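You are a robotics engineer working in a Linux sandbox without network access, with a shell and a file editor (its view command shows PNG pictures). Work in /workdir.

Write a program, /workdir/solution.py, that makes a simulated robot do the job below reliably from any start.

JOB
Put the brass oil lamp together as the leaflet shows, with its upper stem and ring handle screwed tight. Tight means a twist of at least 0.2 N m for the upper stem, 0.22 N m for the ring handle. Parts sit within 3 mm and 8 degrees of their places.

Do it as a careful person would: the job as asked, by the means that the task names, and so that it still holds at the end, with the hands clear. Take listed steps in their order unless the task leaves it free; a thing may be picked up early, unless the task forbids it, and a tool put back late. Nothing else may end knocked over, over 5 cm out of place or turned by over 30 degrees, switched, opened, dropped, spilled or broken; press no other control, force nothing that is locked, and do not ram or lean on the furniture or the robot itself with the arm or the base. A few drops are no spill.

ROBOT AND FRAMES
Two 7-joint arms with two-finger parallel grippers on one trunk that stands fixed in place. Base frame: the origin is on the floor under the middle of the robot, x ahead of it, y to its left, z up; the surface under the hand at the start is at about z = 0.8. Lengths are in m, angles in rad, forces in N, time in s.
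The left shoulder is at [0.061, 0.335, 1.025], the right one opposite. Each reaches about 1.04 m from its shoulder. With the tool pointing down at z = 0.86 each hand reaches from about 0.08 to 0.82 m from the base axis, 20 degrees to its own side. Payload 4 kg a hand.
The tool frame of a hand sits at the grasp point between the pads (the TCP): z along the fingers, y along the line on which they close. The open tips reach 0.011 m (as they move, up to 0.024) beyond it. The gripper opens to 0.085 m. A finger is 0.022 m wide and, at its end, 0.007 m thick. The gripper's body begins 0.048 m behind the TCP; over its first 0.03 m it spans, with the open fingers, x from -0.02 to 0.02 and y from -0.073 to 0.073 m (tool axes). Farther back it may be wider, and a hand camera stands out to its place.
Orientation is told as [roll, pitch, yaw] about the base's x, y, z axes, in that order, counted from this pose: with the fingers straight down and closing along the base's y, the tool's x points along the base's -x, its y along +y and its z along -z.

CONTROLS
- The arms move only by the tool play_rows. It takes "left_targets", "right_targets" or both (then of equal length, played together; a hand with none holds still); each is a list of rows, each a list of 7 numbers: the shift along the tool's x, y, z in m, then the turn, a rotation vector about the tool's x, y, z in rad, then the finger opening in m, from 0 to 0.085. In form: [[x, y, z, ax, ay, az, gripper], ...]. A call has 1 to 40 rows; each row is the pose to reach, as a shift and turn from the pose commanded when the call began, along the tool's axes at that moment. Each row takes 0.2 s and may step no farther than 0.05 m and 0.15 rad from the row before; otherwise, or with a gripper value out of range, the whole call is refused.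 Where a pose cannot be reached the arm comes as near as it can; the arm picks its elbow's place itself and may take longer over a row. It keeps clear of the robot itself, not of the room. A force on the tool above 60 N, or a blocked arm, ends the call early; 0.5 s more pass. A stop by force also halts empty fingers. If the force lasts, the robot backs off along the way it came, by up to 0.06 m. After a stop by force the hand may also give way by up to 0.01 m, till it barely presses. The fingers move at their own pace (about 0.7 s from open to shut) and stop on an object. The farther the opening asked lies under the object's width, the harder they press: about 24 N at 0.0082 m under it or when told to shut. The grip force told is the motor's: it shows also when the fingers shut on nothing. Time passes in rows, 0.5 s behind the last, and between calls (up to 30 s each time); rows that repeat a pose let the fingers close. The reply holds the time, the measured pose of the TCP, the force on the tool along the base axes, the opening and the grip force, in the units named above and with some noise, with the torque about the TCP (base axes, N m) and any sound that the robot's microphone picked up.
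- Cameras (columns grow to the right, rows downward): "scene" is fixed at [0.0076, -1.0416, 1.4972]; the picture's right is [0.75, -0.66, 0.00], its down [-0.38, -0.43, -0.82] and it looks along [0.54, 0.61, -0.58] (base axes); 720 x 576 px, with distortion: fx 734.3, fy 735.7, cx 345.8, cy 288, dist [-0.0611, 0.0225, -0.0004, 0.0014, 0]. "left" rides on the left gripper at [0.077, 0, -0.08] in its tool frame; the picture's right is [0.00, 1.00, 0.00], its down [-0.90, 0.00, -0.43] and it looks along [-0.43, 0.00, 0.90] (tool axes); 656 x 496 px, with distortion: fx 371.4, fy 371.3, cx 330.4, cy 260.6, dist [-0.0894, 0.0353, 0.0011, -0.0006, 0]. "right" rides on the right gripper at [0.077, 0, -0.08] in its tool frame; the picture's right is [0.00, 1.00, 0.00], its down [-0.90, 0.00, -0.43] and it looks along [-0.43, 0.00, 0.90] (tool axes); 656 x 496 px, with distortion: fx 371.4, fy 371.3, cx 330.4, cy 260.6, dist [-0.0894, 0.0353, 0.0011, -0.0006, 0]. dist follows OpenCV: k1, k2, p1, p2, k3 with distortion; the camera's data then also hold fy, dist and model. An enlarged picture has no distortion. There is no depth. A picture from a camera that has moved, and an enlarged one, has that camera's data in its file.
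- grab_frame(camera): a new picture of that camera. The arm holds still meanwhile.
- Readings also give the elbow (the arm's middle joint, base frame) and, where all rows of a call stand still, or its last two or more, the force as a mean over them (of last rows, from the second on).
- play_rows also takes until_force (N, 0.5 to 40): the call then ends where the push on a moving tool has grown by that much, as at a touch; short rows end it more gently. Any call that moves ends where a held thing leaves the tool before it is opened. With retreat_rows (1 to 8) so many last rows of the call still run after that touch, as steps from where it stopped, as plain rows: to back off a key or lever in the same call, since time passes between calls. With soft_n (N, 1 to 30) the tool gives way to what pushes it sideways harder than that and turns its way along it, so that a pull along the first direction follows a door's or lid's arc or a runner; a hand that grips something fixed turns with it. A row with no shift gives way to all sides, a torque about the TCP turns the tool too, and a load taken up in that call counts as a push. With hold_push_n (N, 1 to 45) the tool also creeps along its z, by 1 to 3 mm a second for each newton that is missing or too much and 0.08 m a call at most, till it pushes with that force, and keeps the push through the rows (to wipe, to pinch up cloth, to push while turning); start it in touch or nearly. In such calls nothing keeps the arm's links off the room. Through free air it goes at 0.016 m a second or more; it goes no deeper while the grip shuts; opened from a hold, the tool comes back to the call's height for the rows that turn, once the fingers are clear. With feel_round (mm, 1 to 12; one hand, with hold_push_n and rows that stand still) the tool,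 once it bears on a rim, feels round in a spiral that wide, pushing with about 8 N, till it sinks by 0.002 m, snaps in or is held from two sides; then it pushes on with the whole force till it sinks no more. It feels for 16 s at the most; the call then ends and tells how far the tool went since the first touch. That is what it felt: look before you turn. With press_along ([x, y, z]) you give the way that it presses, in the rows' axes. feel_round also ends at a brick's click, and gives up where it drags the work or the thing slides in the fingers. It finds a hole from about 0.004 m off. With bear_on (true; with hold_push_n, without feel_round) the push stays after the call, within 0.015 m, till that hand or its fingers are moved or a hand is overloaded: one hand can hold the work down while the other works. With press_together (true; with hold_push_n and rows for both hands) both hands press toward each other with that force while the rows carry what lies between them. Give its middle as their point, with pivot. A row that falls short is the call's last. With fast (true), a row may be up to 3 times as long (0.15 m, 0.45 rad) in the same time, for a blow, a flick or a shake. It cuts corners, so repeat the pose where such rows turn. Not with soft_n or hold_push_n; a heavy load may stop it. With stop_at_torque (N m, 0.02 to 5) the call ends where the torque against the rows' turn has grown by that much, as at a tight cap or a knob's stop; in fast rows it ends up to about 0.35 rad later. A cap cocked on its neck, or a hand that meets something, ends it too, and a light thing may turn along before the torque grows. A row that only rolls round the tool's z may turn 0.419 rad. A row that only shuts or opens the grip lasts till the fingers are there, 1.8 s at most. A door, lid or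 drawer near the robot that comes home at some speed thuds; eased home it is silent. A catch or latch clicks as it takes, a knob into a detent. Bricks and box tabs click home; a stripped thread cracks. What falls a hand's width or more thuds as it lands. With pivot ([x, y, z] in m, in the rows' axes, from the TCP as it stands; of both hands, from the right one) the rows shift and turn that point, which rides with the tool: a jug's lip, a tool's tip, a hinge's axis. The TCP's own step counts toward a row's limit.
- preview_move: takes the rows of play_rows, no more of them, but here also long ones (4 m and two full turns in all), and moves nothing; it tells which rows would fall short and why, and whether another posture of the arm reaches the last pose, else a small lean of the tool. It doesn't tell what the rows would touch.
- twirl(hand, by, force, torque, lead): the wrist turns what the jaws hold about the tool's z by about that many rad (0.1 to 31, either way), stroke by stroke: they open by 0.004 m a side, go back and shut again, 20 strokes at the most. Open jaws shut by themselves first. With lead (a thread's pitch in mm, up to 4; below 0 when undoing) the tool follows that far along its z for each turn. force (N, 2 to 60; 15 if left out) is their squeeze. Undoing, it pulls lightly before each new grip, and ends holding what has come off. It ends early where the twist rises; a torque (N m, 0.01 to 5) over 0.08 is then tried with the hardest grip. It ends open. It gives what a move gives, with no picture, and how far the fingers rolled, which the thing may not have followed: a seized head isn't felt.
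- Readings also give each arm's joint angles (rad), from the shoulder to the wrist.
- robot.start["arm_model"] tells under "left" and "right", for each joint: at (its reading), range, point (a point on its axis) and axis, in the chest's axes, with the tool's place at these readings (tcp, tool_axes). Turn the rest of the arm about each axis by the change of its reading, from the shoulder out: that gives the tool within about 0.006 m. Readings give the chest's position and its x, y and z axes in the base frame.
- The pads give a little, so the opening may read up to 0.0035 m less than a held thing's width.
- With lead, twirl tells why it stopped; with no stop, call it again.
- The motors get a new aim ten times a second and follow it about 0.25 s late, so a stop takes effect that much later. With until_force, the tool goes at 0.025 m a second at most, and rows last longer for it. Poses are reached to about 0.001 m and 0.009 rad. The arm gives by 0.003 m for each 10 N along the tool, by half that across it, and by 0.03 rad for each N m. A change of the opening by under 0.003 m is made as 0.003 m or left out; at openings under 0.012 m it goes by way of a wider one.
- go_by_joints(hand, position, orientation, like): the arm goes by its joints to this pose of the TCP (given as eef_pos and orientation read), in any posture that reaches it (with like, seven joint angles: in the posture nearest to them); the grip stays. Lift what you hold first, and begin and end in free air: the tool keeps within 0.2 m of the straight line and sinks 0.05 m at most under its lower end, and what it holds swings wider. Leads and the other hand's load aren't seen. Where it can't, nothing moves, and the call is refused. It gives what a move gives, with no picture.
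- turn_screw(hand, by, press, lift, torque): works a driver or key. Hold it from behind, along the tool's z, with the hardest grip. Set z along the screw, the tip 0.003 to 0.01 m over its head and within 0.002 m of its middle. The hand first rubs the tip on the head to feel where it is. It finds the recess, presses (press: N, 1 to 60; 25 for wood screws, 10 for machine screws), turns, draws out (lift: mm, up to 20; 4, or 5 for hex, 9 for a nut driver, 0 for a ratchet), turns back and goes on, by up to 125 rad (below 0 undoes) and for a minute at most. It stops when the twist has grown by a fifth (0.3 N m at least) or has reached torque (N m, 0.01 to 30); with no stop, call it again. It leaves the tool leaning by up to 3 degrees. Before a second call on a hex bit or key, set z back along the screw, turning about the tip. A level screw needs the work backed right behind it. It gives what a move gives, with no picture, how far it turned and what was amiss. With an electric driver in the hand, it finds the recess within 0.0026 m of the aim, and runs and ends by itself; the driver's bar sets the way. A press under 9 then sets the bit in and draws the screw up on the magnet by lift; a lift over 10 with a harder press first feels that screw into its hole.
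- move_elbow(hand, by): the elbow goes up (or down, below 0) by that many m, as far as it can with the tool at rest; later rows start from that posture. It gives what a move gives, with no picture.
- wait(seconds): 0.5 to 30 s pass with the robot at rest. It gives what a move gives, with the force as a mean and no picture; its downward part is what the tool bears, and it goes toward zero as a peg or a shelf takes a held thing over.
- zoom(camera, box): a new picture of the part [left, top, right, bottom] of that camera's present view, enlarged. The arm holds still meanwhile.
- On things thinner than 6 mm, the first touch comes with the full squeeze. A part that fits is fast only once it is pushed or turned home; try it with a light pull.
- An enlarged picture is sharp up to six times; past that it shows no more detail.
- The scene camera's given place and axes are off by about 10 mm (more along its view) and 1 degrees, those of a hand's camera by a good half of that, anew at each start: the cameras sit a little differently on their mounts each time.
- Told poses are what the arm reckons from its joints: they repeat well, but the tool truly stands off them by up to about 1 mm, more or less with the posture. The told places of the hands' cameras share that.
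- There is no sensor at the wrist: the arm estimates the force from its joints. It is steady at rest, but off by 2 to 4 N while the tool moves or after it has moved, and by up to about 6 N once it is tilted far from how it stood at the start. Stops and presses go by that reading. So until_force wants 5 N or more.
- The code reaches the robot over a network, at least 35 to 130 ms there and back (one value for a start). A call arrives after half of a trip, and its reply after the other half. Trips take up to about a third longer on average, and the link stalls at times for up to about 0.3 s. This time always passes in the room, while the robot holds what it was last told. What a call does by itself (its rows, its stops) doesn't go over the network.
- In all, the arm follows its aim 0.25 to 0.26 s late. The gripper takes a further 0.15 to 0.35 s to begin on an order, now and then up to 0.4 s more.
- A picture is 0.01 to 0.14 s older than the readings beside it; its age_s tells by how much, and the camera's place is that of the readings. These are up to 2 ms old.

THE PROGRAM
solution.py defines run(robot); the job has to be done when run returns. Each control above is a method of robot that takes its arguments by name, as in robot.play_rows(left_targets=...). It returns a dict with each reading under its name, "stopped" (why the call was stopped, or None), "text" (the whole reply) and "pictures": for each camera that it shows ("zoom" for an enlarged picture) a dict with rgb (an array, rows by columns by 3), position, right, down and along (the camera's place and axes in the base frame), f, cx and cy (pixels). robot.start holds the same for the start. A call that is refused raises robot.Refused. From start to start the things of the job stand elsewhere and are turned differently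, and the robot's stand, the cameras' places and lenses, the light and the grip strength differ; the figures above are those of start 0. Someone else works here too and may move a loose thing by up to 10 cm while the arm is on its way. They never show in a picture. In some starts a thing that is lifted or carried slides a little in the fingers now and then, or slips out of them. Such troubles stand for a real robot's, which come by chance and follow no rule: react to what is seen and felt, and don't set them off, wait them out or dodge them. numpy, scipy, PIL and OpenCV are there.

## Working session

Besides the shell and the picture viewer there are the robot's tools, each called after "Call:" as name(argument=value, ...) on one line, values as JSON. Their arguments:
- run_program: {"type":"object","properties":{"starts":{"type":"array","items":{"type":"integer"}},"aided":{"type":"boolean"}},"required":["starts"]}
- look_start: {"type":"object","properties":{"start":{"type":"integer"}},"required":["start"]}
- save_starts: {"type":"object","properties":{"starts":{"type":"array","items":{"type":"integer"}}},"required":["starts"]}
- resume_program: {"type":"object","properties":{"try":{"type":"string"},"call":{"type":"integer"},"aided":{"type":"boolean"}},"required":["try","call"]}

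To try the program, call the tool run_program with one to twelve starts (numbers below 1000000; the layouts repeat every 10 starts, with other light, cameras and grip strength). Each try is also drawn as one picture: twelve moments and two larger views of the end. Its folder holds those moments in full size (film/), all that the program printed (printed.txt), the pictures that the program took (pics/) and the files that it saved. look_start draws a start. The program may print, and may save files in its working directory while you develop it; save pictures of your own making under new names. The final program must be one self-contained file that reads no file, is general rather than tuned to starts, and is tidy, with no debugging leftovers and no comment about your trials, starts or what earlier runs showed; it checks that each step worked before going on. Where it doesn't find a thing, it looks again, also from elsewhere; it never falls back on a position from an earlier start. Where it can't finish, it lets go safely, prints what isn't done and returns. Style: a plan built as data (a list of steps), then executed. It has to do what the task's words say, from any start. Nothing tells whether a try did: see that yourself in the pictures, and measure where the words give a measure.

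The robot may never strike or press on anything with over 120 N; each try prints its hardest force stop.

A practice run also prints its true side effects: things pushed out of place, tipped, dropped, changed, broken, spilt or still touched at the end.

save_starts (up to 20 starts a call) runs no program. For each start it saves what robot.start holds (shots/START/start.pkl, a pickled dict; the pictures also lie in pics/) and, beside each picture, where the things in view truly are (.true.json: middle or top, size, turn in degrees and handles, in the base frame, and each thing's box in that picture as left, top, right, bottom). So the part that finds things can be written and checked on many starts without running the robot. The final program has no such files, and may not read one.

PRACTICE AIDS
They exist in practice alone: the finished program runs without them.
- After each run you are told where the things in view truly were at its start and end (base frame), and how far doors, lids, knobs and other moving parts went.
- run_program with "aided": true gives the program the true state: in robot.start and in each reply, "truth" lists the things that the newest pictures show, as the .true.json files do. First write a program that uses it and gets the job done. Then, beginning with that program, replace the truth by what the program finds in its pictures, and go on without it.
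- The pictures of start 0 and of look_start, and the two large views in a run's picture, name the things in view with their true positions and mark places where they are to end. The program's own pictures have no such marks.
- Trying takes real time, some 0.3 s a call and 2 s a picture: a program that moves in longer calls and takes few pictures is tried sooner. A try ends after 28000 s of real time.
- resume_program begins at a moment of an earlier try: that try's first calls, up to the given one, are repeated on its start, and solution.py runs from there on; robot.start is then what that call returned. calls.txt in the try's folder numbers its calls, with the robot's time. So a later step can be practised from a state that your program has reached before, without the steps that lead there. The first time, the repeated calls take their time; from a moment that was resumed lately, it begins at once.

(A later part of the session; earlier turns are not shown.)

```bash
cd /workdir && cat src/o_place.py src/p_steps.py src/q_run.py
```

```text
# ---------------------------------------------------------------- room on the table

RING_TOP, FOOT_ROOM = 0.285, 0.075
YAWS = spin(np.arange(24) * np.pi / 12)


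def lamp_spot(bench, arms):
    """A place for the foot on the bare table, near enough for a hand to come straight down on the lamp's top.

    Where the foot stands now will do if that is nearly as good as any.
    """
    y, back = (g.ravel() for g in np.meshgrid(np.arange(-0.16, 0.161, 0.005), np.arange(0.075, 0.26, 0.005)))
    spots = np.c_[np.polyval(bench.edge, y) + back, y, np.full(len(y), bench.table)]
    away = np.linalg.norm(spots - bench.part(FOOT).T[:3, 3], axis=1)
    cost = np.min([arm.chain.postures(tool_pose(spots + RING_TOP * UP, 0, 0))[1].min(1) for arm in arms.values()], 0)
    cost += 0.6 * ramp(back, 0.11, 0.075) + 2 * np.abs(y - bench.part(FOOT).T[1, 3]) - 0.2 * (away < 4 * MM)
    cost[bench.ground(spots, FOOT.shape.high[0] + 5 * MM) > bench.table] = np.inf
    if len(bench.clutter):
        cost += 5 * ramp(cKDTree(bench.clutter[:, :2]).query(spots[:, :2])[0], 0.2, 0.08) ** 2
    for thing in bench.things:
        if thing.kind is not FOOT:
            room = reach_of(thing, spots)
            cost += 0.6 * (room < FOOT_ROOM) + 0.15 * ramp(room, FOOT_ROOM + 0.03, FOOT_ROOM)
    if np.isinf(cost.min()):
        raise Trouble("the table has no free place for the foot within reach")
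    return spots[cost.argmin()]


def reach_of(thing, spots):
    """How near a thing comes to each of these spots, seen from above."""
    return cKDTree(apply(thing.T, thing.kind.shape.cloud(3 * MM))[:, :2]).query(spots[..., :2])[0]


def free_spots(bench, thing, count=4):
    """Level places with room round them where a thing can be put for a while, each with its cost."""
    radius, grid = thing.kind.shape.radius, field_points(0.015).reshape(-1, 2)
    spots = np.c_[grid, bench.ground(np.c_[grid, grid[:, 0]], radius + 3 * MM)]
    points = np.concatenate([bench.clutter] + [apply(T, shape.cloud(6 * MM)) for shape, T in bench.bodies([thing])[len(bench.mats):]])
    room = np.minimum(cKDTree(points[:, :2]).query(grid)[0], np.linalg.norm(grid - bench.spot[:2], axis=1) - FOOT_ROOM - 0.01) - radius
    inside = spots[:, 0] - np.polyval(bench.edge, spots[:, 1]) - radius
    cost = 2 * ramp(room, 0.07, 0.005) ** 2 + ramp(inside, 0.08, 0.02) + 3 * np.abs(spots[:, 0] - 0.58) + np.linalg.norm(spots - thing.middle, axis=1)
    level = spots[:, 2] == bench.ground(spots, -min(radius + 3 * MM, 0.04))
    cost[(room < 0.005) | (inside < 0.02) | (np.abs(spots[:, 1]) > 0.42) | (spots[:, 0] > 0.8) | ~level] = np.inf
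    for _ in range(count):
        if np.isfinite(cost.min()):
            spot = spots[cost.argmin()]
            yield spot, cost.min()
            cost[np.linalg.norm(spots - spot, axis=1) < 0.08] = np.inf


def table_goals(bench, thing):
    """Free places on the table for a thing, with the poses in which it can rest there; the more upright the better."""
    kind = thing.kind
    for spot, cost in free_spots(bench, thing):
        lying = [grounded(bench, kind, R @ turn[:3, :3], spot) for R in resting(kind)[kind in (WICK, SHADE):]
                 for turn in look_alikes(kind, 1)[:None if kind.turns and abs(R[2, 2]) < 0.99 else 1]]
        poses = np.concatenate([pose(p=spot) @ YAWS @ pose(p=-spot) @ T for T in lying])
        poses = poses[bench.above_ground(poses, kind.shape.vertices) > -1 * MM]
        yield Goal(poses, 0.03, lambda tools, costs=cost + 3 * angle_between(poses[:, :3, 2], UP): costs)


# ---------------------------------------------------------------- the steps

TRIMS = np.array([0, 7, 14, 21]) * MM
MEETINGS = np.array([(-0.02, 0.0, 0.36), (-0.02, 0.12, 0.3), (0.0, 0.16, 0.2)])
FOOT_SLIDE = 0.07  # the heavy foot may sink this far in the fingers
BAR_LEAD = 4 * DEG  # tightening the ring handle draws the bar round by about this much


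def best_transfer(bench, arms, thing, holds, goals, best=None):
    """The best way for either arm to take a thing to one of these goals, if it is better than the one given."""
    for arm in sorted(arms.values(), key=lambda arm: -SIDE[arm.hand] * thing.middle[1]):
        best = plan_transfer(bench, arm, thing, holds, goals, best.cost - 0.3 if best else np.inf) or best
    note("plan", thing.kind.name, len(holds.turns), len(goals), describe(best))  # dev
    return best


def put_away(bench, arm):
    """Puts down what an arm holds: where it came from or at a free place."""
    for goal in itertools.chain([Goal(arm.origin[None], 0.035)], table_goals(bench, arm.load)):
        stance = stance_with_load(bench, arm, goal)
        if stance:
            return set_down(bench, arm, stance)
    raise Trouble(f"there is no place to put down the {arm.load.kind.name}")


def set_aside(bench, arms, thing, trim=0.0):
    """Moves a thing to a free place, as upright as one grip can get it, and looks how it lies; tells whether there was a way."""
    goals, roomier = list(table_goals(bench, thing)), bench.trimmed(thing.middle, trim)
    transfer = best_transfer(roomier, arms, thing, edge_grasps() if thing.kind is SHADE else grasps(thing.kind, rough=True), goals)
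    if thing.kind is not SHADE and (not transfer or transfer.place.part[2, 2] < 0.9):
        transfer = best_transfer(roomier, arms, thing, pinches(thing, 40 if trim else 12), goals, transfer)
    if transfer:
        pick(bench, transfer)
        set_down(bench, transfer.arm, transfer.place)
        find_again(bench, arms, thing)
    return bool(transfer)


def plan_relay(bench, arms, shade, goal):
    """The best way for one hand to hold up a shade by its tab and for the other to take it on to a goal, or None."""
    by_tab, relays = edge_grasps()[edge_grasps().widths < 20 * MM], []
    for giver, meeting in itertools.product(arms.values(), MEETINGS):
        side = SIDE[giver.hand]
        poses = pose(rot(45 * DEG * side * EX), bench.spot + meeting * (1, side, 1)) @ YAWS
        first = plan_transfer(bench, giver, shade, by_tab, [Goal(poses, 0.0, lambda tools: 2 + 2 * side * tools[..., 1, 2])])
        if first:
            crowded = bench.with_clutter(np.r_[bench.clutter, Space.of_arm(giver, first.place.q_above, -0.01)])
            second = plan_transfer(crowded, giver.other, Thing(SHADE, first.place.part), grasps(SHADE), [goal])
            note("relay", meeting, describe(first), "||", describe(second))  # dev
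            relays += [(first, replace(second, thing=shade))] if second else []
    return min(relays, key=lambda relay: relay[0].cost + relay[1].cost, default=None)


def hand_over(bench, first, second):
    pick(bench, first)
    carry(bench, first.arm, first.place)
    first.arm.stance = first.place
    pick(bench, second)


def take(bench, arms, kind, goal):
    """Gets a part into a hand that can put it at a goal; gives that arm and its stance.

    Where no grip serves, the part is first laid down more handily, or its neighbours are moved away.
    A shade that has fallen flat cannot be stood up, so it is handed over.
    """
    for arm in (arm for arm in arms.values() if arm.load):
        stance = arm.load.kind is kind and stance_with_load(bench, arm, goal)
        if stance:
            return arm, stance
        put_away(bench, arm)
    for _ in range(4):
        things = sorted((thing for thing in bench.loose if thing.kind is kind), key=lambda thing: -thing.middle[2])
        if not things:
            raise Trouble(f"the {kind.name} is not to be seen")
        for thing in things:
            transfer = best_transfer(bench, arms, thing, grasps(kind), [goal])
            if transfer:
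                pick(bench, transfer)
                return transfer.arm, transfer.place
        relay = kind is SHADE and plan_relay(bench, arms, things[0], goal)
        if relay:
            hand_over(bench, *relay)
            return relay[1].arm, relay[1].place
        away = {other: reach_of(other, things[0].middle) for other in bench.loose if other.kind not in (kind, FOOT, SHADE)}
        neighbours = sorted((other for other in away if away[other] < 0.09), key=away.get)
        if not any(set_aside(bench, arms, thing, trim) for trim in TRIMS for thing in things + neighbours):
            break
    raise Trouble(f"there is no way to bring the {kind.name} to its place")


def stand(bench, arms, step):
    """Stands the foot where a hand can come straight down on the finished lamp."""
    foot = bench.part(FOOT)
    bench.spot = lamp_spot(bench, arms)
    note("spot", bench.spot / MM, foot.T[:3, 3] / MM, bench.edge)  # dev
    for arm in arms.values():
        choose_rest(bench, arm, bench.spot)
    for thing in bench.loose:
        if thing is not foot and reach_of(thing, bench.spot) < FOOT_ROOM and not set_aside(bench, arms, thing):
            raise Trouble(f"the {thing.kind.name} cannot be moved out of the foot's way")
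    if np.linalg.norm(foot.T[:3, 3] - bench.spot) > 5 * MM:
        set_down(bench, *take(bench, arms, FOOT, Goal(shifted(YAWS, bench.spot), FOOT_SLIDE)))
    foot.T = pose(p=foot.T[:3, 3])
    check_seats(bench, arms, [foot])
    return foot


def seats(bench, step):
    """The poses in which a step's part may end."""
    host = bench.part(step.host)
    turns = look_alikes(SHADE) if step.kind is SHADE else YAWS
    if step.kind is BAR:
        turns = spin(heading(bench.part(FONT).T) + BAR_LEAD - heading(host.T)) @ look_alikes(FONT)
    return host.T @ shifted(turns, np.array(step.seat) * MM)


def nearest_seat(bench, step, T):
    poses = seats(bench, step)
    return poses[np.argmax((poses[:, :3, :3] * T[:3, :3]).sum((1, 2)))]


def insert(bench, arm, stance, step):
    """Takes aim with the part that is held over its seat and slides it in; where it meets the rim, it aims a little aside.

    The hand moves sideways only after a first look has shown that the part hangs clear.
    """
    thing, depth, misses = arm.load, step.depth * MM, 0
    for look in range(9):
        mouth = nearest_seat(bench, step, stance.part)[:3, 3] + depth * UP
        if look:
            arm.line(showing_pose(bench, arm, mouth))
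        change = sight(bench, arm, bench.part(step.host), mouth)
        if change is None:
            break
        if departure(stance.part, thing, stance.tool @ arm.hold) > 5 * MM:
            raise Trouble(f"the {thing.kind.name} has slid in the fingers")
        if look and change < 2.5 * MM:
            aside = 0.8 * MM * np.sqrt(misses) * rot(2.4 * misses * UP) @ EX
            if slide_in(arm, stance, shifted(nearest_seat(bench, step, stance.part), aside) @ inv(arm.hold), depth, step.short * MM):
                return
            withdraw(arm)
            misses += 1
    withdraw(arm)
    put_away(bench, arm)
    raise Trouble(f"the {thing.kind.name} could not be brought into its seat")


def shade_hand(bench):
    return "left" if sum(thing.T[1, 3] for thing in bench.things if thing.kind is SHADE) > 0 else "right"


def far_slot_first(bench, T):
    """The look-alike of the bar's pose that has its second slot away from the shades' side, where either hand can fill it."""
    return T if T[1, 0] * SIDE[shade_hand(bench)] > 0 else T @ spin(np.pi)


def slot_reach(bench, arms, bars):
    """For each pose of the bar, a cost for how awkwardly the arm on the shades' side gets to its two slots."""
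    arm = arms[shade_hand(bench)]
    tools = tool_pose([[(x, 0, 0.095)] for x in (SLOT_RADIUS, -SLOT_RADIUS)], np.array([90, -90]) * DEG, 30 * DEG)
    costs = arm.chain.postures((bars[:, None, None] @ tools).reshape(-1, 4, 4))[1].reshape(len(bars), 2, -1).min(2)
    note("slots", arm.hand, costs.ravel(), [heading(T) / DEG for T in bars])  # dev
    return 2 * np.minimum(costs, 3).sum(1)


def mount(bench, arms, step):
    """Slides a part over its rod or into its socket and lets it settle."""
    poses = seats(bench, step)
    later = slot_reach(bench, arms, poses) if step.kind is BAR else 0.0
    arm, stance = take(bench, arms, step.kind, Goal(poses, (step.depth + 14) * MM, lambda tools: poor_sight(tools) + later))
    thing = arm.load
    come_down(bench, arm, stance)
    with contextlib.suppress(Slip):
        insert(bench, arm, stance, step)
    seat = nearest_seat(bench, step, stance.part)
    thing.T, thing.host, thing.lost = far_slot_first(bench, seat) if step.kind is BAR else seat, bench.part(step.host), False
    let_go(arm)
    bench.done[step] = thing
    check_seats(bench, arms, [thing])
    return thing


def winding_stance(bench, arms, thing, thread):
    """The arm that best comes straight down on a threaded part while the other braces the lamp, and its stance."""
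    hold, goal, options = pose(TOOL_DOWN, thread.height * MM * UP), Goal(thing.T @ look_alikes(thing.kind), 0.0), []
    for arm in arms.values():
        stance = Stances(bench, arm, thing, goal, hold[None], [thread.span * MM]).best(0)
        if stance:
            brace = bracing(bench, arm.other, thread.brace, stance.tool)
            note("screw", arm.hand, stance.cost, stance.q_back, "brace", brace and brace.cost)  # dev
            options.append((stance.cost + (0.5 * brace.cost if brace else 4), arm, stance))
    if not options:
        raise Trouble(f"no hand can come down on the {thing.kind.name}")
    return min(options, key=lambda option: option[0])[1:]


def screw(bench, arms, step):
    """Screws a part that stands on its thread tight; the bar under the ring handle is kept in line meanwhile."""
    thing, thread = bench.part(step.kind), step.thread
    arm, stance = winding_stance(bench, arms, thing, thread)
    reach_round(bench, arm, thing, stance, [arm, arm.other], 2 * MM)
    start, seat = arm.T, apply(thing.host.T, np.array(step.seat) * MM)
    winder = Winder(arm, thing, thread, seat)
    try:
        if thread.first_stroke and not thing.wound:
            winder.start_on()
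        if hold_still(bench, arm.other, thread.brace) and thing.kind is RING:
            winder.ease()
            line_up_bar(bench, arm.other)
        tight = winder.wind_home()
    finally:
        turned = spin(heading(arm.T @ inv(start)) if thing.kind.turns else 0.0)
        thing.T = shifted(pose(thing.T[:3, :3]) @ turned, seat + PITCH * max(winder.turns_left, 0) * UP)
    withdraw(arm.other)
    withdraw(arm)
    if not tight:
        raise Trouble(f"the {thing.kind.name} does not get tight")
    check_seats(bench, arms, [thing])
    if thing.kind is RING and abs(bar_skew(bench)) > 7 * DEG:
        raise Trouble("the bar is out of line")
    thing.kind is RING and note("skew", bar_skew(bench) / DEG)  # dev
    return thing


def finish(bench, arms, step):
    """Takes the hands away and checks the parts that nothing holds down."""
    for arm in arms.values():
        get_ready(bench, arm)
    check_seats(bench, arms, [thing for thing in bench.things if thing.kind in (WICK, BAR, RING, SHADE)])


@dataclass(eq=False)
class Step:
    """One thing to do. Lengths are in mm.

    seat: where the part ends in its host's frame; depth: how far it slides to get there; short: how high over it the fingers open.
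    """
    action: callable
    kind: Kind = None
    host: Kind = None
    seat: tuple = None
    depth: float = 0.0
    short: float = 2.0
    thread: Thread = None

    def __str__(self):
        return self.action.__name__ + (f" the {self.kind.name}" if self.kind else "")


BY_A_CUP = Brace(FONT, [((58, 0, 29), 18, side) for side in range(-40, 41, 10)])
BY_A_SLOT = Brace(BAR, [((58, 0, 8), 24.4, 0), ((58, 12, 8), 10.6, 90), ((58, -12, 8), 10.6, -90)])

PLAN = [
    Step(stand, FOOT),
    Step(mount, BALUSTER, FOOT, (0, 0, 28), 144),
    Step(mount, PAN, FOOT, (0, 0, 66), 106),
    Step(mount, BEAD, FOOT, (0, 0, 82), 90),
    Step(mount, FONT, FOOT, (0, 0, 100), 72),
    *[Step(mount, WICK, FONT, (x, y, 27.6), 12.4) for x, y in ((58, 0), (-58, 0), (0, 58), (0, -58))],
    Step(mount, LID, FOOT, (0, 0, 140), 32),
    Step(mount, STEM, FOOT, (0, 0, 165), 7, short=-1),
    Step(screw, STEM, seat=(0, 0, 160), thread=Thread(26, 26, 32, 0.4, least_twist=0.2, most_twist=0.42, brace=BY_A_CUP, first_stroke=6.9)),
    Step(mount, BAR, STEM, (0, 0, 40), 36),
    Step(mount, COLLAR, STEM, (0, 0, 54.2), 21.8),
    Step(mount, RING, STEM, (0, 0, 71.5), 4.5, short=-2.5),
    Step(screw, RING, seat=(0, 0, 66.2), thread=Thread(6.4, 36, 50, 0.08, least_twist=0.22, most_twist=0.38, brace=BY_A_SLOT)),
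    *[Step(mount, SHADE, BAR, (x, 0, 3.2), 12.8) for x in (58, -58)],
    Step(finish),
]


# ---------------------------------------------------------------- carrying out the plan

ATTEMPTS = 7


def get_bearings(bench, arms, step):
    """Frees the hands from tight places, and looks for the parts that have gone astray or that a step needs."""
    for arm in arms.values():
        withdraw(arm)
    if bench.drop_lost() or step.kind in bench.missing:
        search(bench, arms)


def next_step(bench):
    return next((step for step in PLAN if step not in bench.done), None)


def carry_out(bench, arms):
    """Does the steps in their order; after a setback it goes back to the first one that is not done."""
    setbacks = dict.fromkeys(PLAN, 0)
    while step := next_step(bench):
        try:
            get_bearings(bench, arms, step)
            step = next_step(bench)
            bench.done[step] = step.action(bench, arms, step)
            bench.tried.clear()
            checkpoint("s%d" % PLAN.index(step), (bench, arms))  # dev
        except Trouble as trouble:
            print(f"Setback ({step}): {trouble}")
            note("SETBACK", step, trouble), checkpoint("trouble", (bench, arms))  # dev
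            setbacks[step] += 1
            if setbacks[step] == ATTEMPTS:
                raise


def give_up(bench, arms):
    """Puts down what the hands hold and takes them away."""
    for arm in arms.values():
        with contextlib.suppress(Trouble):
            withdraw(arm)
        for unload in (put_away, put_straight_down):
            with contextlib.suppress(Trouble):
                if arm.load:
                    unload(bench, arm)
        with contextlib.suppress(Trouble):
            if arm.rest is not None:
                make_way(bench, arm)


def run(robot):
    robot = Recorder(robot)  # dev
    bench, readings = Bench(), dict(robot.start)
    arms = {hand: Arm(robot, hand, readings) for hand in HANDS}
    arms["left"].other, arms["right"].other = arms["right"], arms["left"]
    readings.pop("pictures")  # dev
    try:
        survey(bench, arms)
        checkpoint("survey", (bench, arms))  # dev
        carry_out(bench, arms)
        print("The lamp is together.")
    except Trouble as trouble:
        give_up(bench, arms)
        print(f"Gave up: {trouble}. Not done: {'; '.join(str(step) for step in PLAN if step not in bench.done)}.")
```

```bash
cd /workdir && cat src/m_look.py src/l_moves.py src/j_find.py
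```

```text
# ---------------------------------------------------------------- the survey, and close looks at single parts

SURVEY = ((0.52, 0.42, 0, 35), (0.69, 0.40, -25, 30), (0.70, 0.22, 0, 30), (0.61, 0.03, -25, 27),
          (0.50, 0.02, 45, 35), (0.55, 0.20, 80, 15), (0.45, 0.20, 0, 55), (0.56, 0.30, -70, 20))
SURVEY_HEIGHT, PARKED = 0.33, (0.40, 0.45, 0.36)


def survey_poses(bench, arm):
    side = SIDE[arm.hand]
    return [tool_pose((x, y * side, bench.table + SURVEY_HEIGHT), yaw * side * DEG, tilt * DEG) for x, y, yaw, tilt in SURVEY]


def survey(bench, arms):
    """Pictures the table in pairs from many sides, sets the cameras by that and maps what stands there."""
    for arm in arms.values():
        parked = tool_pose(np.multiply(PARKED, (1, SIDE[arm.hand], 1)) + bench.table * UP, 0, 25 * DEG)
        arm.line(shifted(arm.T, (parked - arm.T)[:3, 3] * (0, 0, 1)), 0.04)
        arm.rest = posture_for(arm, parked)
    firsts, seconds = [], []
    for arm in arms.values():
        make_way(bench, arm.other)
        for tool in survey_poses(bench, arm):
            q = posture_for(arm, tool)
            if q is not None:
                go_evenly(arm, q)
                firsts.append(arm.frame())
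                arm.line(arm.T @ pose(p=0.04 * SIDE[arm.hand] * EY), 0.04)
                seconds.append(arm.frame())
                keep(firsts[-1], "survey"), keep(seconds[-1], "survey")  # dev
    bench.table = calibrate(arms, firsts, bench.table)
    for arm in arms.values():
        balance(arm, firsts, bench.table)
    clouds = [stereo_points(a, arms[b.hand].correct(b)) for a, b in zip(firsts, seconds)]
    bench.mats, bench.edge = find_mats(firsts, bench.table), find_edge(clouds, bench.table)
    relief = find_relief(firsts, clouds, bench.table)
    bench.clutter = clutter_points(bench, relief)
    take_stock(bench, arms, firsts, 4)
    bench.clutter = clutter_points(bench, relief)


def search(bench, arms):
    """Pictures the table anew, strikes off what no longer lies where it did, and looks for all that is missing."""
    wide = []
    for arm in sorted(arms.values(), key=lambda arm: -effort(arm.q, arm.rest)):
        get_ready(bench, arm)
        for tool in survey_poses(bench, arm):
            postures = (posture_for(arm, shifted(tool, rise * UP)) for rise in (0.0, 0.05))
            if look_from(bench, arm, (q for q in postures if q is not None and Space(bench, arm).room(q[None])[0] > Space.MARGIN)):
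                wide.append(arm.frame())
                keep(wide[-1], "wide")  # dev
    for thing in bench.loose:
        thing.lost = thing not in [arm.load for arm in arms.values()] and brassiness(thing, wide) < 0.45
        note("brassiness", thing.kind.name, brassiness(thing, wide))  # dev
    bench.drop_lost()
    take_stock(bench, arms, wide, 4, [site_of(thing) for thing in bench.unseated])


def site_of(thing):
    return Site(thing.middle, max(0.05, thing.kind.shape.radius + 0.012), [thing.kind])


def find_again(bench, arms, thing):
    """Looks afresh at a thing that may have rolled or toppled."""
    bench.things.remove(thing)
    take_stock(bench, arms, [], 2, [site_of(thing)])


def brassiness(thing, views):
    """How much like brass these views show the place of a thing."""
    points = apply(thing.T, thing.kind.shape.cloud(3 * MM))
    samples = [view.brass[tuple(uv[view.inside(uv)].astype(int).T[::-1])] for view in views for uv in [view.project(points)[0]]]
    brass, shown = np.concatenate(samples).sum(0) + 255.0
    return brass / shown


def get_ready(bench, arm):
    """Clears the way and the sight for an arm that is to look about."""
    make_way(bench, arm.other)
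    if not arm.load:
        arm.fingers(WIDE_OPEN)


def take_stock(bench, arms, wide, rounds, hints=()):
    """Has close looks where wide pictures hint at missing parts, and notes those that are there."""
    seen = []
    for _ in range(rounds):
        sites = [next((old for old in seen if np.linalg.norm(old.centre - site.centre) < 8 * MM and site.kinds[0] in old.kinds), site)
                 for site in find_sites(bench, wide, bench.missing)]
        sites = [site for site in (*hints, *sites) if site not in seen or (site.verdict[2] > 0.3 and len(site.views) < 6)]
        sites = sites[:len(bench.missing) + 1]
        note("sites", len(sites), [k.name for k in bench.missing])  # dev
        examine(bench, arms, sites)
        seen = accept(bench, sites + [site for site in seen if site not in sites])
        if not bench.missing or not sites:
            break


def shows(bench, arm, camera, point, radius):
    """Whether a hand's camera at this pose has the ball about a point in its picture, clear of the fingers and of tall things."""
    x = apply(inv(camera), point)
    fingers = apply(inv(CAMERA), finger_shape(round(arm.gap / MM)).cloud(4 * MM))
    tall = bench.clutter[np.linalg.norm(bench.clutter - point, axis=1) > 2 * radius + 0.03]
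    in_the_way = cKDTree(np.linspace(point, camera[:3, 3], 40)).query(tall, distance_upper_bound=0.02)[0] < 0.6 * radius
    return ((np.abs(x[:2]) + radius < x[2] * np.array([0.85, 0.62])).all() and in_the_way.sum() < 6
            and angle_between(fingers, x).min() * x[2] > radius)


def examine(bench, arms, sites):
    """Takes close pictures of each site from sides that are new to it."""
    def novelty(site, towards):
        return np.min([angle_between(towards, view.eye - site.centre) for view in site.views] + [towards[..., 0] + 9], 0)

    def adds_to(site, arm, tool):
        camera = tool @ CAMERA
        return (shows(bench, arm, camera, site.centre, min(0.5 * site.radius, 0.04))
                and novelty(site, unit(camera[:3, 3] - site.centre)) > 22 * DEG)

    middle = np.mean([T[1, 3] for _, T in bench.mats] or [0.0])
    wanted = {site: max(3, len(site.views) + 2) for site in sites}
    for arm in sorted(arms.values(), key=lambda arm: -effort(arm.q, arm.rest)):
        own = [site for site in sites if (site.centre[1] > middle) == (arm.hand == "left")]
        while own := [site for site in own if len(site.views) < wanted[site]]:
            seed = min(own, key=lambda site: (len(site.views), np.linalg.norm(site.centre - np.mean([s.centre for s in own], 0))))
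            had = len(seed.views)
            get_ready(bench, arm)
            postures = vantages(bench, arm, seed.centre, 0.04, (0.33, 0.38, 0.28) if len(own) > 2 else (0.26, 0.32, 0.38),
                                lambda towards: 2 * np.abs(towards[:, 2] - 0.72) + 4 * ramp(novelty(seed, towards), 65 * DEG, 15 * DEG))
            look_from(bench, arm, (q for q in postures if adds_to(seed, arm, arm.chain.forward(q[None])[0][0])))
            for site in own:
                if adds_to(site, arm, arm.T):
                    site.views.append(arm.zoom(site.centre, site.radius))
                    keep(site.views[-1], "site", centre=site.centre, radius=site.radius, kinds=[k.name for k in site.kinds])  # dev
            own = [site for site in own if site is not seed or len(site.views) > had]


def zoom_on(arm, points, border=8 * MM):
    """An enlarged picture that holds these points."""
    centre = (points.min(0) + points.max(0)) / 2
    return arm.zoom(centre, 1.1 * np.linalg.norm(points - centre, axis=1).max() + border)


def grounded(bench, kind, R, middle):
    """The pose in which a part so turned rests on the table or mat with its middle over a point."""
    T = pose(R, middle - R @ kind.shape.middle)
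    low = apply(T, kind.shape.vertices)
    return shifted(T, UP * (bench.ground(low, 0.0) - low[:, 2]).max())


# ---------------------------------------------------------------- getting about and choosing where to look from

OUTLOOKS = tool_pose((0, 0, 0), *np.reshape(np.meshgrid(np.arange(16) * np.pi / 8,
                                                       np.array([-50, -30, -10, 15, 35, 55, 75]) * DEG), (2, -1)))
CLEAR_OF_FINGERS = unit((0, -0.2, 1))


def find_way(space, q):
    """Takes an arm round everything to a posture's tool pose, by a new way whenever it strays; tells whether there was one."""
    arm, goal = space.arm, space.arm.chain.forward(q[None])[0][0]
    for _ in range(4):
        route = space.route(arm.q, q)
        if route is None:
            break
        if all(go_evenly(arm, node) for node in route[1:]) or len(between(arm.T, goal, 0.015)) == 1:
            return True
    return False


def travel(bench, arm, q):
    """Takes an arm to a posture; one that it fails to get to is shunned from then on."""
    try:
        if not find_way(Space(bench, arm), q):
            raise Trouble("there is no free way for the arm")
    except Trouble as trouble:
        arm.shunned += [] if isinstance(trouble, Slip) else [q]
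        raise


def make_way(bench, arm):
    if effort(arm.q, arm.rest) > 0.25:
        travel(bench, arm, arm.rest)


def posture_for(arm, tool):
    """An easy posture near the present one that reaches a pose, or None."""
    (q,), (costs,) = arm.chain.postures(tool[None])
    best = np.argmin(costs + 0.15 * effort(q, arm.q))
    path = arm.chain.follow(q[best], [tool]) if np.isfinite(costs[best]) else None
    return None if path is None else path[-1]


def vantages(bench, arm, centre, radius, distances, worth, without=(), haste=0.35):
    """Free postures in which an arm's camera sees the ball about centre, the best first.

    worth gives a cost for each direction from there to the camera.
    """
    cameras = OUTLOOKS @ CAMERA
    towards, points = -cameras[:, :3, :3] @ CLEAR_OF_FINGERS, bench.cloud([*without, arm.load], 6 * MM) - centre
    along = points @ towards.T
    in_the_way = (along > radius) & (along < max(distances)) & ((points ** 2).sum(1)[:, None] - along ** 2 < (0.8 * radius) ** 2)
    cost = worth(towards) + 3 * np.minimum(in_the_way.sum(0) * (3 * MM / radius) ** 2, 1)
    tools = np.concatenate([shifted(OUTLOOKS, centre + distance * towards - cameras[:, :3, 3]) for distance in distances])
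    q, strain = arm.chain.postures(tools)
    cost = np.concatenate([cost + 0.3 * n for n in range(len(distances))])
    cost += 12 * np.maximum((centre[1] - tools[:, 1, 3]) * SIDE[arm.hand], 0)
    total = strain + haste * effort(q, arm.q) + cost[:, None]
    space = Space(bench, arm)
    for k in np.argsort(total.min(1))[:min(40, np.isfinite(total.min(1)).sum())]:
        path = arm.chain.follow(q[k, total[k].argmin()], tools[k:k + 1])
        if path is not None and space.room(path)[0] > Space.MARGIN:
            yield path[0]


def look_from(bench, arm, postures):
    """Goes to the first of these postures to which there is a free way; tells whether there was one."""
    space = Space(bench, arm)
    return any(find_way(space, q) for q in itertools.islice(postures, 5))


def choose_rest(bench, arm, spot):
    """Has an arm wait from now on at its own side, where its camera watches the lamp at this spot."""
    wanted = unit((-0.3, SIDE[arm.hand], 0.55))
    places = vantages(bench, arm, spot + 0.18 * UP, 0.03, (0.38, 0.42), lambda towards: 4 * angle_between(towards, wanted),
                      [bench.part(FOOT)], haste=0.0)
    arm.rest = next(places, arm.rest)


# ---------------------------------------------------------------- where wide pictures show brass

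PLAN_CELL = 2.5 * MM
LARGE = (PAN, FOOT, FONT, BAR)


@dataclass(eq=False)
class Site:
    """A place that deserves a close look, with the sorts of part that may lie there."""
    centre: np.ndarray
    radius: float
    kinds: list
    views: list = field(default_factory=list)
    verdict: tuple = (None, None, 0.0)


def brass_plan(bench, views):
    """For each cell of the table's plan, how well the views agree that brass stands over it, and at what height."""
    heights = bench.table + np.arange(6, 50, 2.5) * MM
    total = np.zeros((len(heights), *field_points(PLAN_CELL).shape), np.uint16)
    for view in views:
        covered = np.zeros(view.size[::-1], np.uint8)
        for thing in bench.things:
            silhouette(view, *thing.body, covered)
        for layer, z in zip(total, heights):
            layer += onto_field(view, view.brass * (1 - covered[..., None]), z, PLAN_CELL)
    brass = total[..., 0] / np.maximum(total[..., 1], np.float32(640))
    brass *= heights[:, None, None] > bench.ground(np.dstack([field_points(PLAN_CELL), brass[0]])) + 4 * MM
    return brass.max(0), np.tensordot(heights, brass ** 6, 1) / (brass ** 6 + 1e-9).sum(0)


def footprint(points, shape):
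    """Marks the cells of a plan under points that are given from its corner."""
    mask = np.zeros(shape, np.uint8)
    mask[tuple(np.clip((points[:, :2] / PLAN_CELL).round().astype(int), 0, np.array(shape) - 1).T)] = 1
    return cv2.morphologyEx(mask, cv2.MORPH_CLOSE, np.ones((3, 3)))


def find_sites(bench, views, wanted):
    """Places where the wanted sorts of part may lie, the likeliest first."""
    plan, height = brass_plan(bench, views)
    spots, sites = np.dstack([field_points(PLAN_CELL), height]), []

    def claim(points):
        plan[cv2.dilate(footprint(points - (*FIELD_ORIGIN, 0), plan.shape), np.ones((5, 5))) > 0] = 0.3

    for thing in bench.things:
        claim(apply(thing.T, thing.kind.shape.cloud(2 * MM)))
    for kind in (kind for kind in LARGE if kind in wanted):
        matches = []
        for turn in spin(np.arange(0, 2 * np.pi / kind.turns, 4 * DEG) if kind.turns else np.zeros(1)):
            inside = footprint(apply(turn, kind.shape.cloud(2 * MM)) + 32 * PLAN_CELL, (65, 65))
            beside = cv2.dilate(inside, np.ones((7, 7))) - cv2.dilate(inside, np.ones((3, 3)))
            score = cv2.filter2D(plan, -1, inside / inside.sum() - beside / beside.sum())
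            matches.append((score.max(), spots[np.unravel_index(score.argmax(), plan.shape)], turn))
        score, centre, turn = max(matches, key=lambda match: match[0])
        if score > 0.15:
            claim(apply(turn, kind.shape.cloud(2 * MM)) + centre)
            sites.append(Site(np.r_[centre[:2], bench.ground(centre[None])[0] + kind.height / 2], kind.shape.radius + 0.012, [kind]))
    small, peaks = list(dict.fromkeys(kind for kind in wanted if kind not in LARGE)), []
    smooth = cv2.GaussianBlur(plan, (0, 0), 0.8) * (np.abs(bench.ground(spots) - bench.table) < 0.05)
    while small and smooth.max() > 0.55:
        top = np.unravel_index(smooth.argmax(), plan.shape)
        labels = ndimage.label(smooth > smooth[top] - 0.15)[0]
        blob = (labels == labels[top]) & (np.linalg.norm((spots - spots[top])[..., :2], axis=2) < 0.075)
        if ndimage.distance_transform_edt(blob).max() * PLAN_CELL < 0.033:
            centre = spots[blob].mean(0)
            near_mat = np.mean([bench.ground(centre[None], border)[0] > bench.table for border in (0.03, 0.06, 0.1, 0.15)])
            peaks.append((smooth[top] + 0.3 * near_mat, Site(centre, 0.05, small)))
        labels = ndimage.label(smooth > 0.5)[0]
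        smooth[cv2.dilate(blob.astype(np.uint8), np.ones((5, 5))) > 0] = 0
        smooth[(labels == labels[top]) & (cv2.dilate(blob.astype(np.uint8), np.ones((13, 13))) > 0)] = 0
    return sites + [site for _, site in sorted(peaks, key=lambda peak: -peak[0])]


@functools.cache
def resting(kind):
    """The rotations in which a sort of part stays put on a level top, the upright one first."""
    centre = kind.shape.cloud(2.5 * MM).mean(0)
    planes = ConvexHull(kind.shape.vertices - centre).equations
    under = -planes[:, :3] * planes[:, 3:]
    steady = planes[(under @ planes[:, :3].T + planes[:, 3]).max(1) < 0.05 * MM]
    for nudge in rot(np.r_[np.eye(3), -np.eye(3)] * 8 * DEG):
        met = (steady[:, :3] @ nudge @ planes[:, :3].T / -planes[:, 3]).argmax(1)
        steady = steady[angle_between(planes[met, :3], steady[:, :3]) < 35 * DEG]
    downs = [-UP]
    for down in steady[np.argsort(-steady[:, 3]), :3]:
        alike = spin(np.arange(0, 1, 1 / (kind.turns or 72)) * 2 * np.pi)[:, :3, :3] @ down
        alike = np.r_[alike, alike * (1, 1, -1)] if kind.flips else alike
        if kind is not FOOT and angle_between(alike[:, None], downs).min() > 20 * DEG:
            downs.append(down if kind.turns else np.array([0, -np.hypot(*down[:2]), down[2]]))
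    return [swing(down, -UP) for down in downs]


# ---------------------------------------------------------------- telling which part lies at a site, and how

LOOSE, LEVEL = (4 * MM,) * 3 + (0.2,) * 3, (4 * MM,) * 3 + (0.004, 0.004, 0.2)


class Outlines:
    """The brass in a site's pictures on a coarse grid, for trying silhouettes against."""
    HALF, SHIFT = 80, 40

    def __init__(self, bench, site):
        self.site, self.cell = site, site.radius / 50
        self.steps = np.mgrid[-24:25:1.5, -24:25:1.5, -18:25:1.5].reshape(3, -1).T * self.cell
        self.maps, size = [], 2 * self.HALF
        known = [apply(T, shape.cloud(1.5 * MM)) for shape, T in bench.bodies()[len(bench.mats):]
                 if np.linalg.norm(apply(T, shape.middle) - site.centre) < shape.radius + 3 * site.radius]
        for view in site.views:
            uv, depth = view.project(site.centre)
            scale = depth / view.K[0, 0] / self.cell
            crop = cv2.warpAffine(cv2.blur(view.brass, (max(1, round(1 / scale)),) * 2),
                                  np.c_[np.eye(2) * scale, self.HALF - uv * scale], (size, size)) / np.float32(255)

            def cells(points, view=view, uv=uv, scale=scale):
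                return ((view.project(points)[0] - uv) * scale).round().astype(int)

            evidence = 2 * crop[..., 0] - crop[..., 1]
            for points in known:
                evidence *= 1 - self.splat(cells(points) + self.HALF, (size, size))
            moved = np.clip(cells(site.centre + self.steps) + self.SHIFT, 0, 2 * self.SHIFT)
            self.maps.append((cells, np.pad(evidence, size), moved @ (1, 2 * self.SHIFT + 1)))

    @staticmethod
    def splat(cells, size):
        mask = np.zeros((size[1] + 4, size[0] + 4), np.float32)
        mask[tuple((cells[((cells >= 0) & (cells < size)).all(1)] + 2).T[::-1])] = 1
        return cv2.morphologyEx(mask, cv2.MORPH_CLOSE, np.ones((3, 3)))[2:-2, 2:-2]

    def match(self, kind, R, middle):
        """Where a part so turned covers most brass and least else: that area, its share of the silhouette and the pose."""
        cloud = kind.shape.cloud(1.5 * MM if kind not in LARGE else 2 * MM)
        points = (cloud[(cloud[:, 2] >= kind.brass[0] * MM) & (cloud[:, 2] <= kind.brass[1] * MM)] - kind.shape.middle) @ R.T + middle
        total, area = 0, 0
        for cells, evidence, moved in self.maps:
            at = cells(points) - cells(middle)
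            low, size = at.min(0), np.ptp(at, axis=0) + 1
            mask, (x, y) = self.splat(at - low, size), low + 3 * self.HALF - self.SHIFT
            window = evidence[y:y + size[1] + 2 * self.SHIFT, x:x + size[0] + 2 * self.SHIFT]
            total, area = total + cv2.matchTemplate(window, mask, cv2.TM_CCORR).ravel()[moved], area + mask.sum()
        best = total.argmax()
        return Match(kind, total[best], total[best] / area, R, self.site.centre + self.steps[best])

    def climb(self, match):
        """Turns a match while that makes it better."""
        axes = np.eye(3)[:3 if match.kind.turns else 2]
        for angle in np.array([20, 20, 10, 10, 5]) * DEG * min(1, 0.04 / match.kind.shape.radius):
            tried = [self.match(match.kind, match.R @ turn, match.middle) for turn in rot(np.r_[axes, -axes] * angle)]
            match = max([match, *tried], key=lambda match: match.area)
        return match


@dataclass
class Match:
    kind: Kind
    area: float
    share: float
    R: np.ndarray
    middle: np.ndarray


def attitudes(kind, R):
    """Rotations that stand for all the ways in which a part may rest so."""
    on_end = abs(R[2, 2]) > 0.999
    period = 2 * np.pi / kind.turns if on_end and kind.turns else 2 * np.pi
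    count = 1 if on_end and not kind.turns else int(np.ceil(period / np.clip(8 * MM / kind.shape.radius, 6 * DEG, 30 * DEG)))
    return spin(np.arange(count) * period / count)[:, :3, :3] @ R


def settled(bench, kind, T, views, slack, without=()):
    """A guess at a part's pose, fitted to its close pictures."""
    guess = Guess(kind.shape, T, slack)
    fit([guess], views, bench.bodies(without), np.multiply((3, 2, 1.2, 0.7, 0.5), 2 if kind in LARGE else 1), 0.7 * MM)
    return guess


def recognise(bench, site):
    """The missing part that best explains a site's pictures and how well they bear it out, or (None, 0)."""
    kinds = [kind for kind in site.kinds if kind in bench.missing]
    if len(site.views) < 2 or not kinds:
        return None, 0.0
    outlines, level, free = Outlines(bench, site), [], []
    for kind, R in ((kind, R) for kind in kinds for R in resting(kind)):
        tried = sorted((outlines.match(kind, R, site.centre) for R in attitudes(kind, R)), key=lambda match: -match.area)
        level += tried[:1] + [match for match in tried if angle_between(match.R[:, 2], tried[0].R[:, 2]) > 120 * DEG][:1]
    most = max(100, *(match.area for match in level))
    for match in sorted((outlines.climb(match) for match in level if match.area > 0.55 * most), key=lambda match: -match.area):
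        if not any(other.kind is match.kind and angle_between(other.R[:, 2], match.R[:, 2]) < 12 * DEG for other in free):
            free.append(match)
    free = [match for match in free if match.area > 0.7 * free[0].area][:8]
    rated = []
    for match in free + [match for match in level if match.area > 0.5 * most and any(match.kind is other.kind for other in free)]:
        on_end = abs(match.R[2, 2]) > 0.9999
        guess = settled(bench, match.kind, pose(match.R, match.middle - match.R @ match.kind.shape.middle), site.views,
                        LEVEL if on_end else LOOSE)
        evidence = (guess.borne.sum() - 0.3 * guess.shown.sum()) * (1 + 0.1 * on_end + 0.1 * (guess.T[2, 2] > 0.8))
        rated.append((evidence, guess.support, Thing(match.kind, guess.T)))
    for view in site.views:
        view.forget()
    note('rated', site.centre / MM, len(site.views), *[(t.kind.name, np.degrees(np.arccos(min(1, t.T[2, 2]))), e / MM, s) for e, s, t in sorted(rated, key=lambda r: -r[0])[:3]])  # dev
    _, support, thing = max(rated, key=lambda entry: entry[0], default=(0, 0.0, None))
    return thing, support


def verdict(bench, site):
    """What recognise makes of a site; it is asked again only where something has changed."""
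    near = [thing for thing in bench.things if np.linalg.norm(thing.middle - site.centre) < thing.kind.shape.radius + 1.5 * site.radius]
    known, thing, _ = site.verdict
    if known != (len(site.views), near) or (thing and thing.kind not in bench.missing):
        site.verdict = (len(site.views), near), *recognise(bench, site)
    return site.verdict[1:]


def overlaps(bench, thing):
    """Whether a thing would lie in the place of a known one."""
    tree = cKDTree(apply(thing.T, thing.kind.shape.cloud(3 * MM)))
    others = [apply(other.T, other.kind.shape.cloud(3 * MM)) for other in bench.things if other is not thing]
    return any((tree.query(points, distance_upper_bound=0.01)[0] < 2.5 * MM).sum() > 0.2 * min(tree.n, len(points)) for points in others)


def accept(bench, sites):
    """Notes the parts that the pictures of these sites bear out, the clearest first; gives the sites that are left."""
    for least in (0.62, 0.55, 0.5, 0.47):
        for site in list(sites):
            thing, support = verdict(bench, site)
            if support > least and not overlaps(bench, thing):
                bench.add(thing)
                sites = [other for other in sites if other is not site]
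    return sites
```

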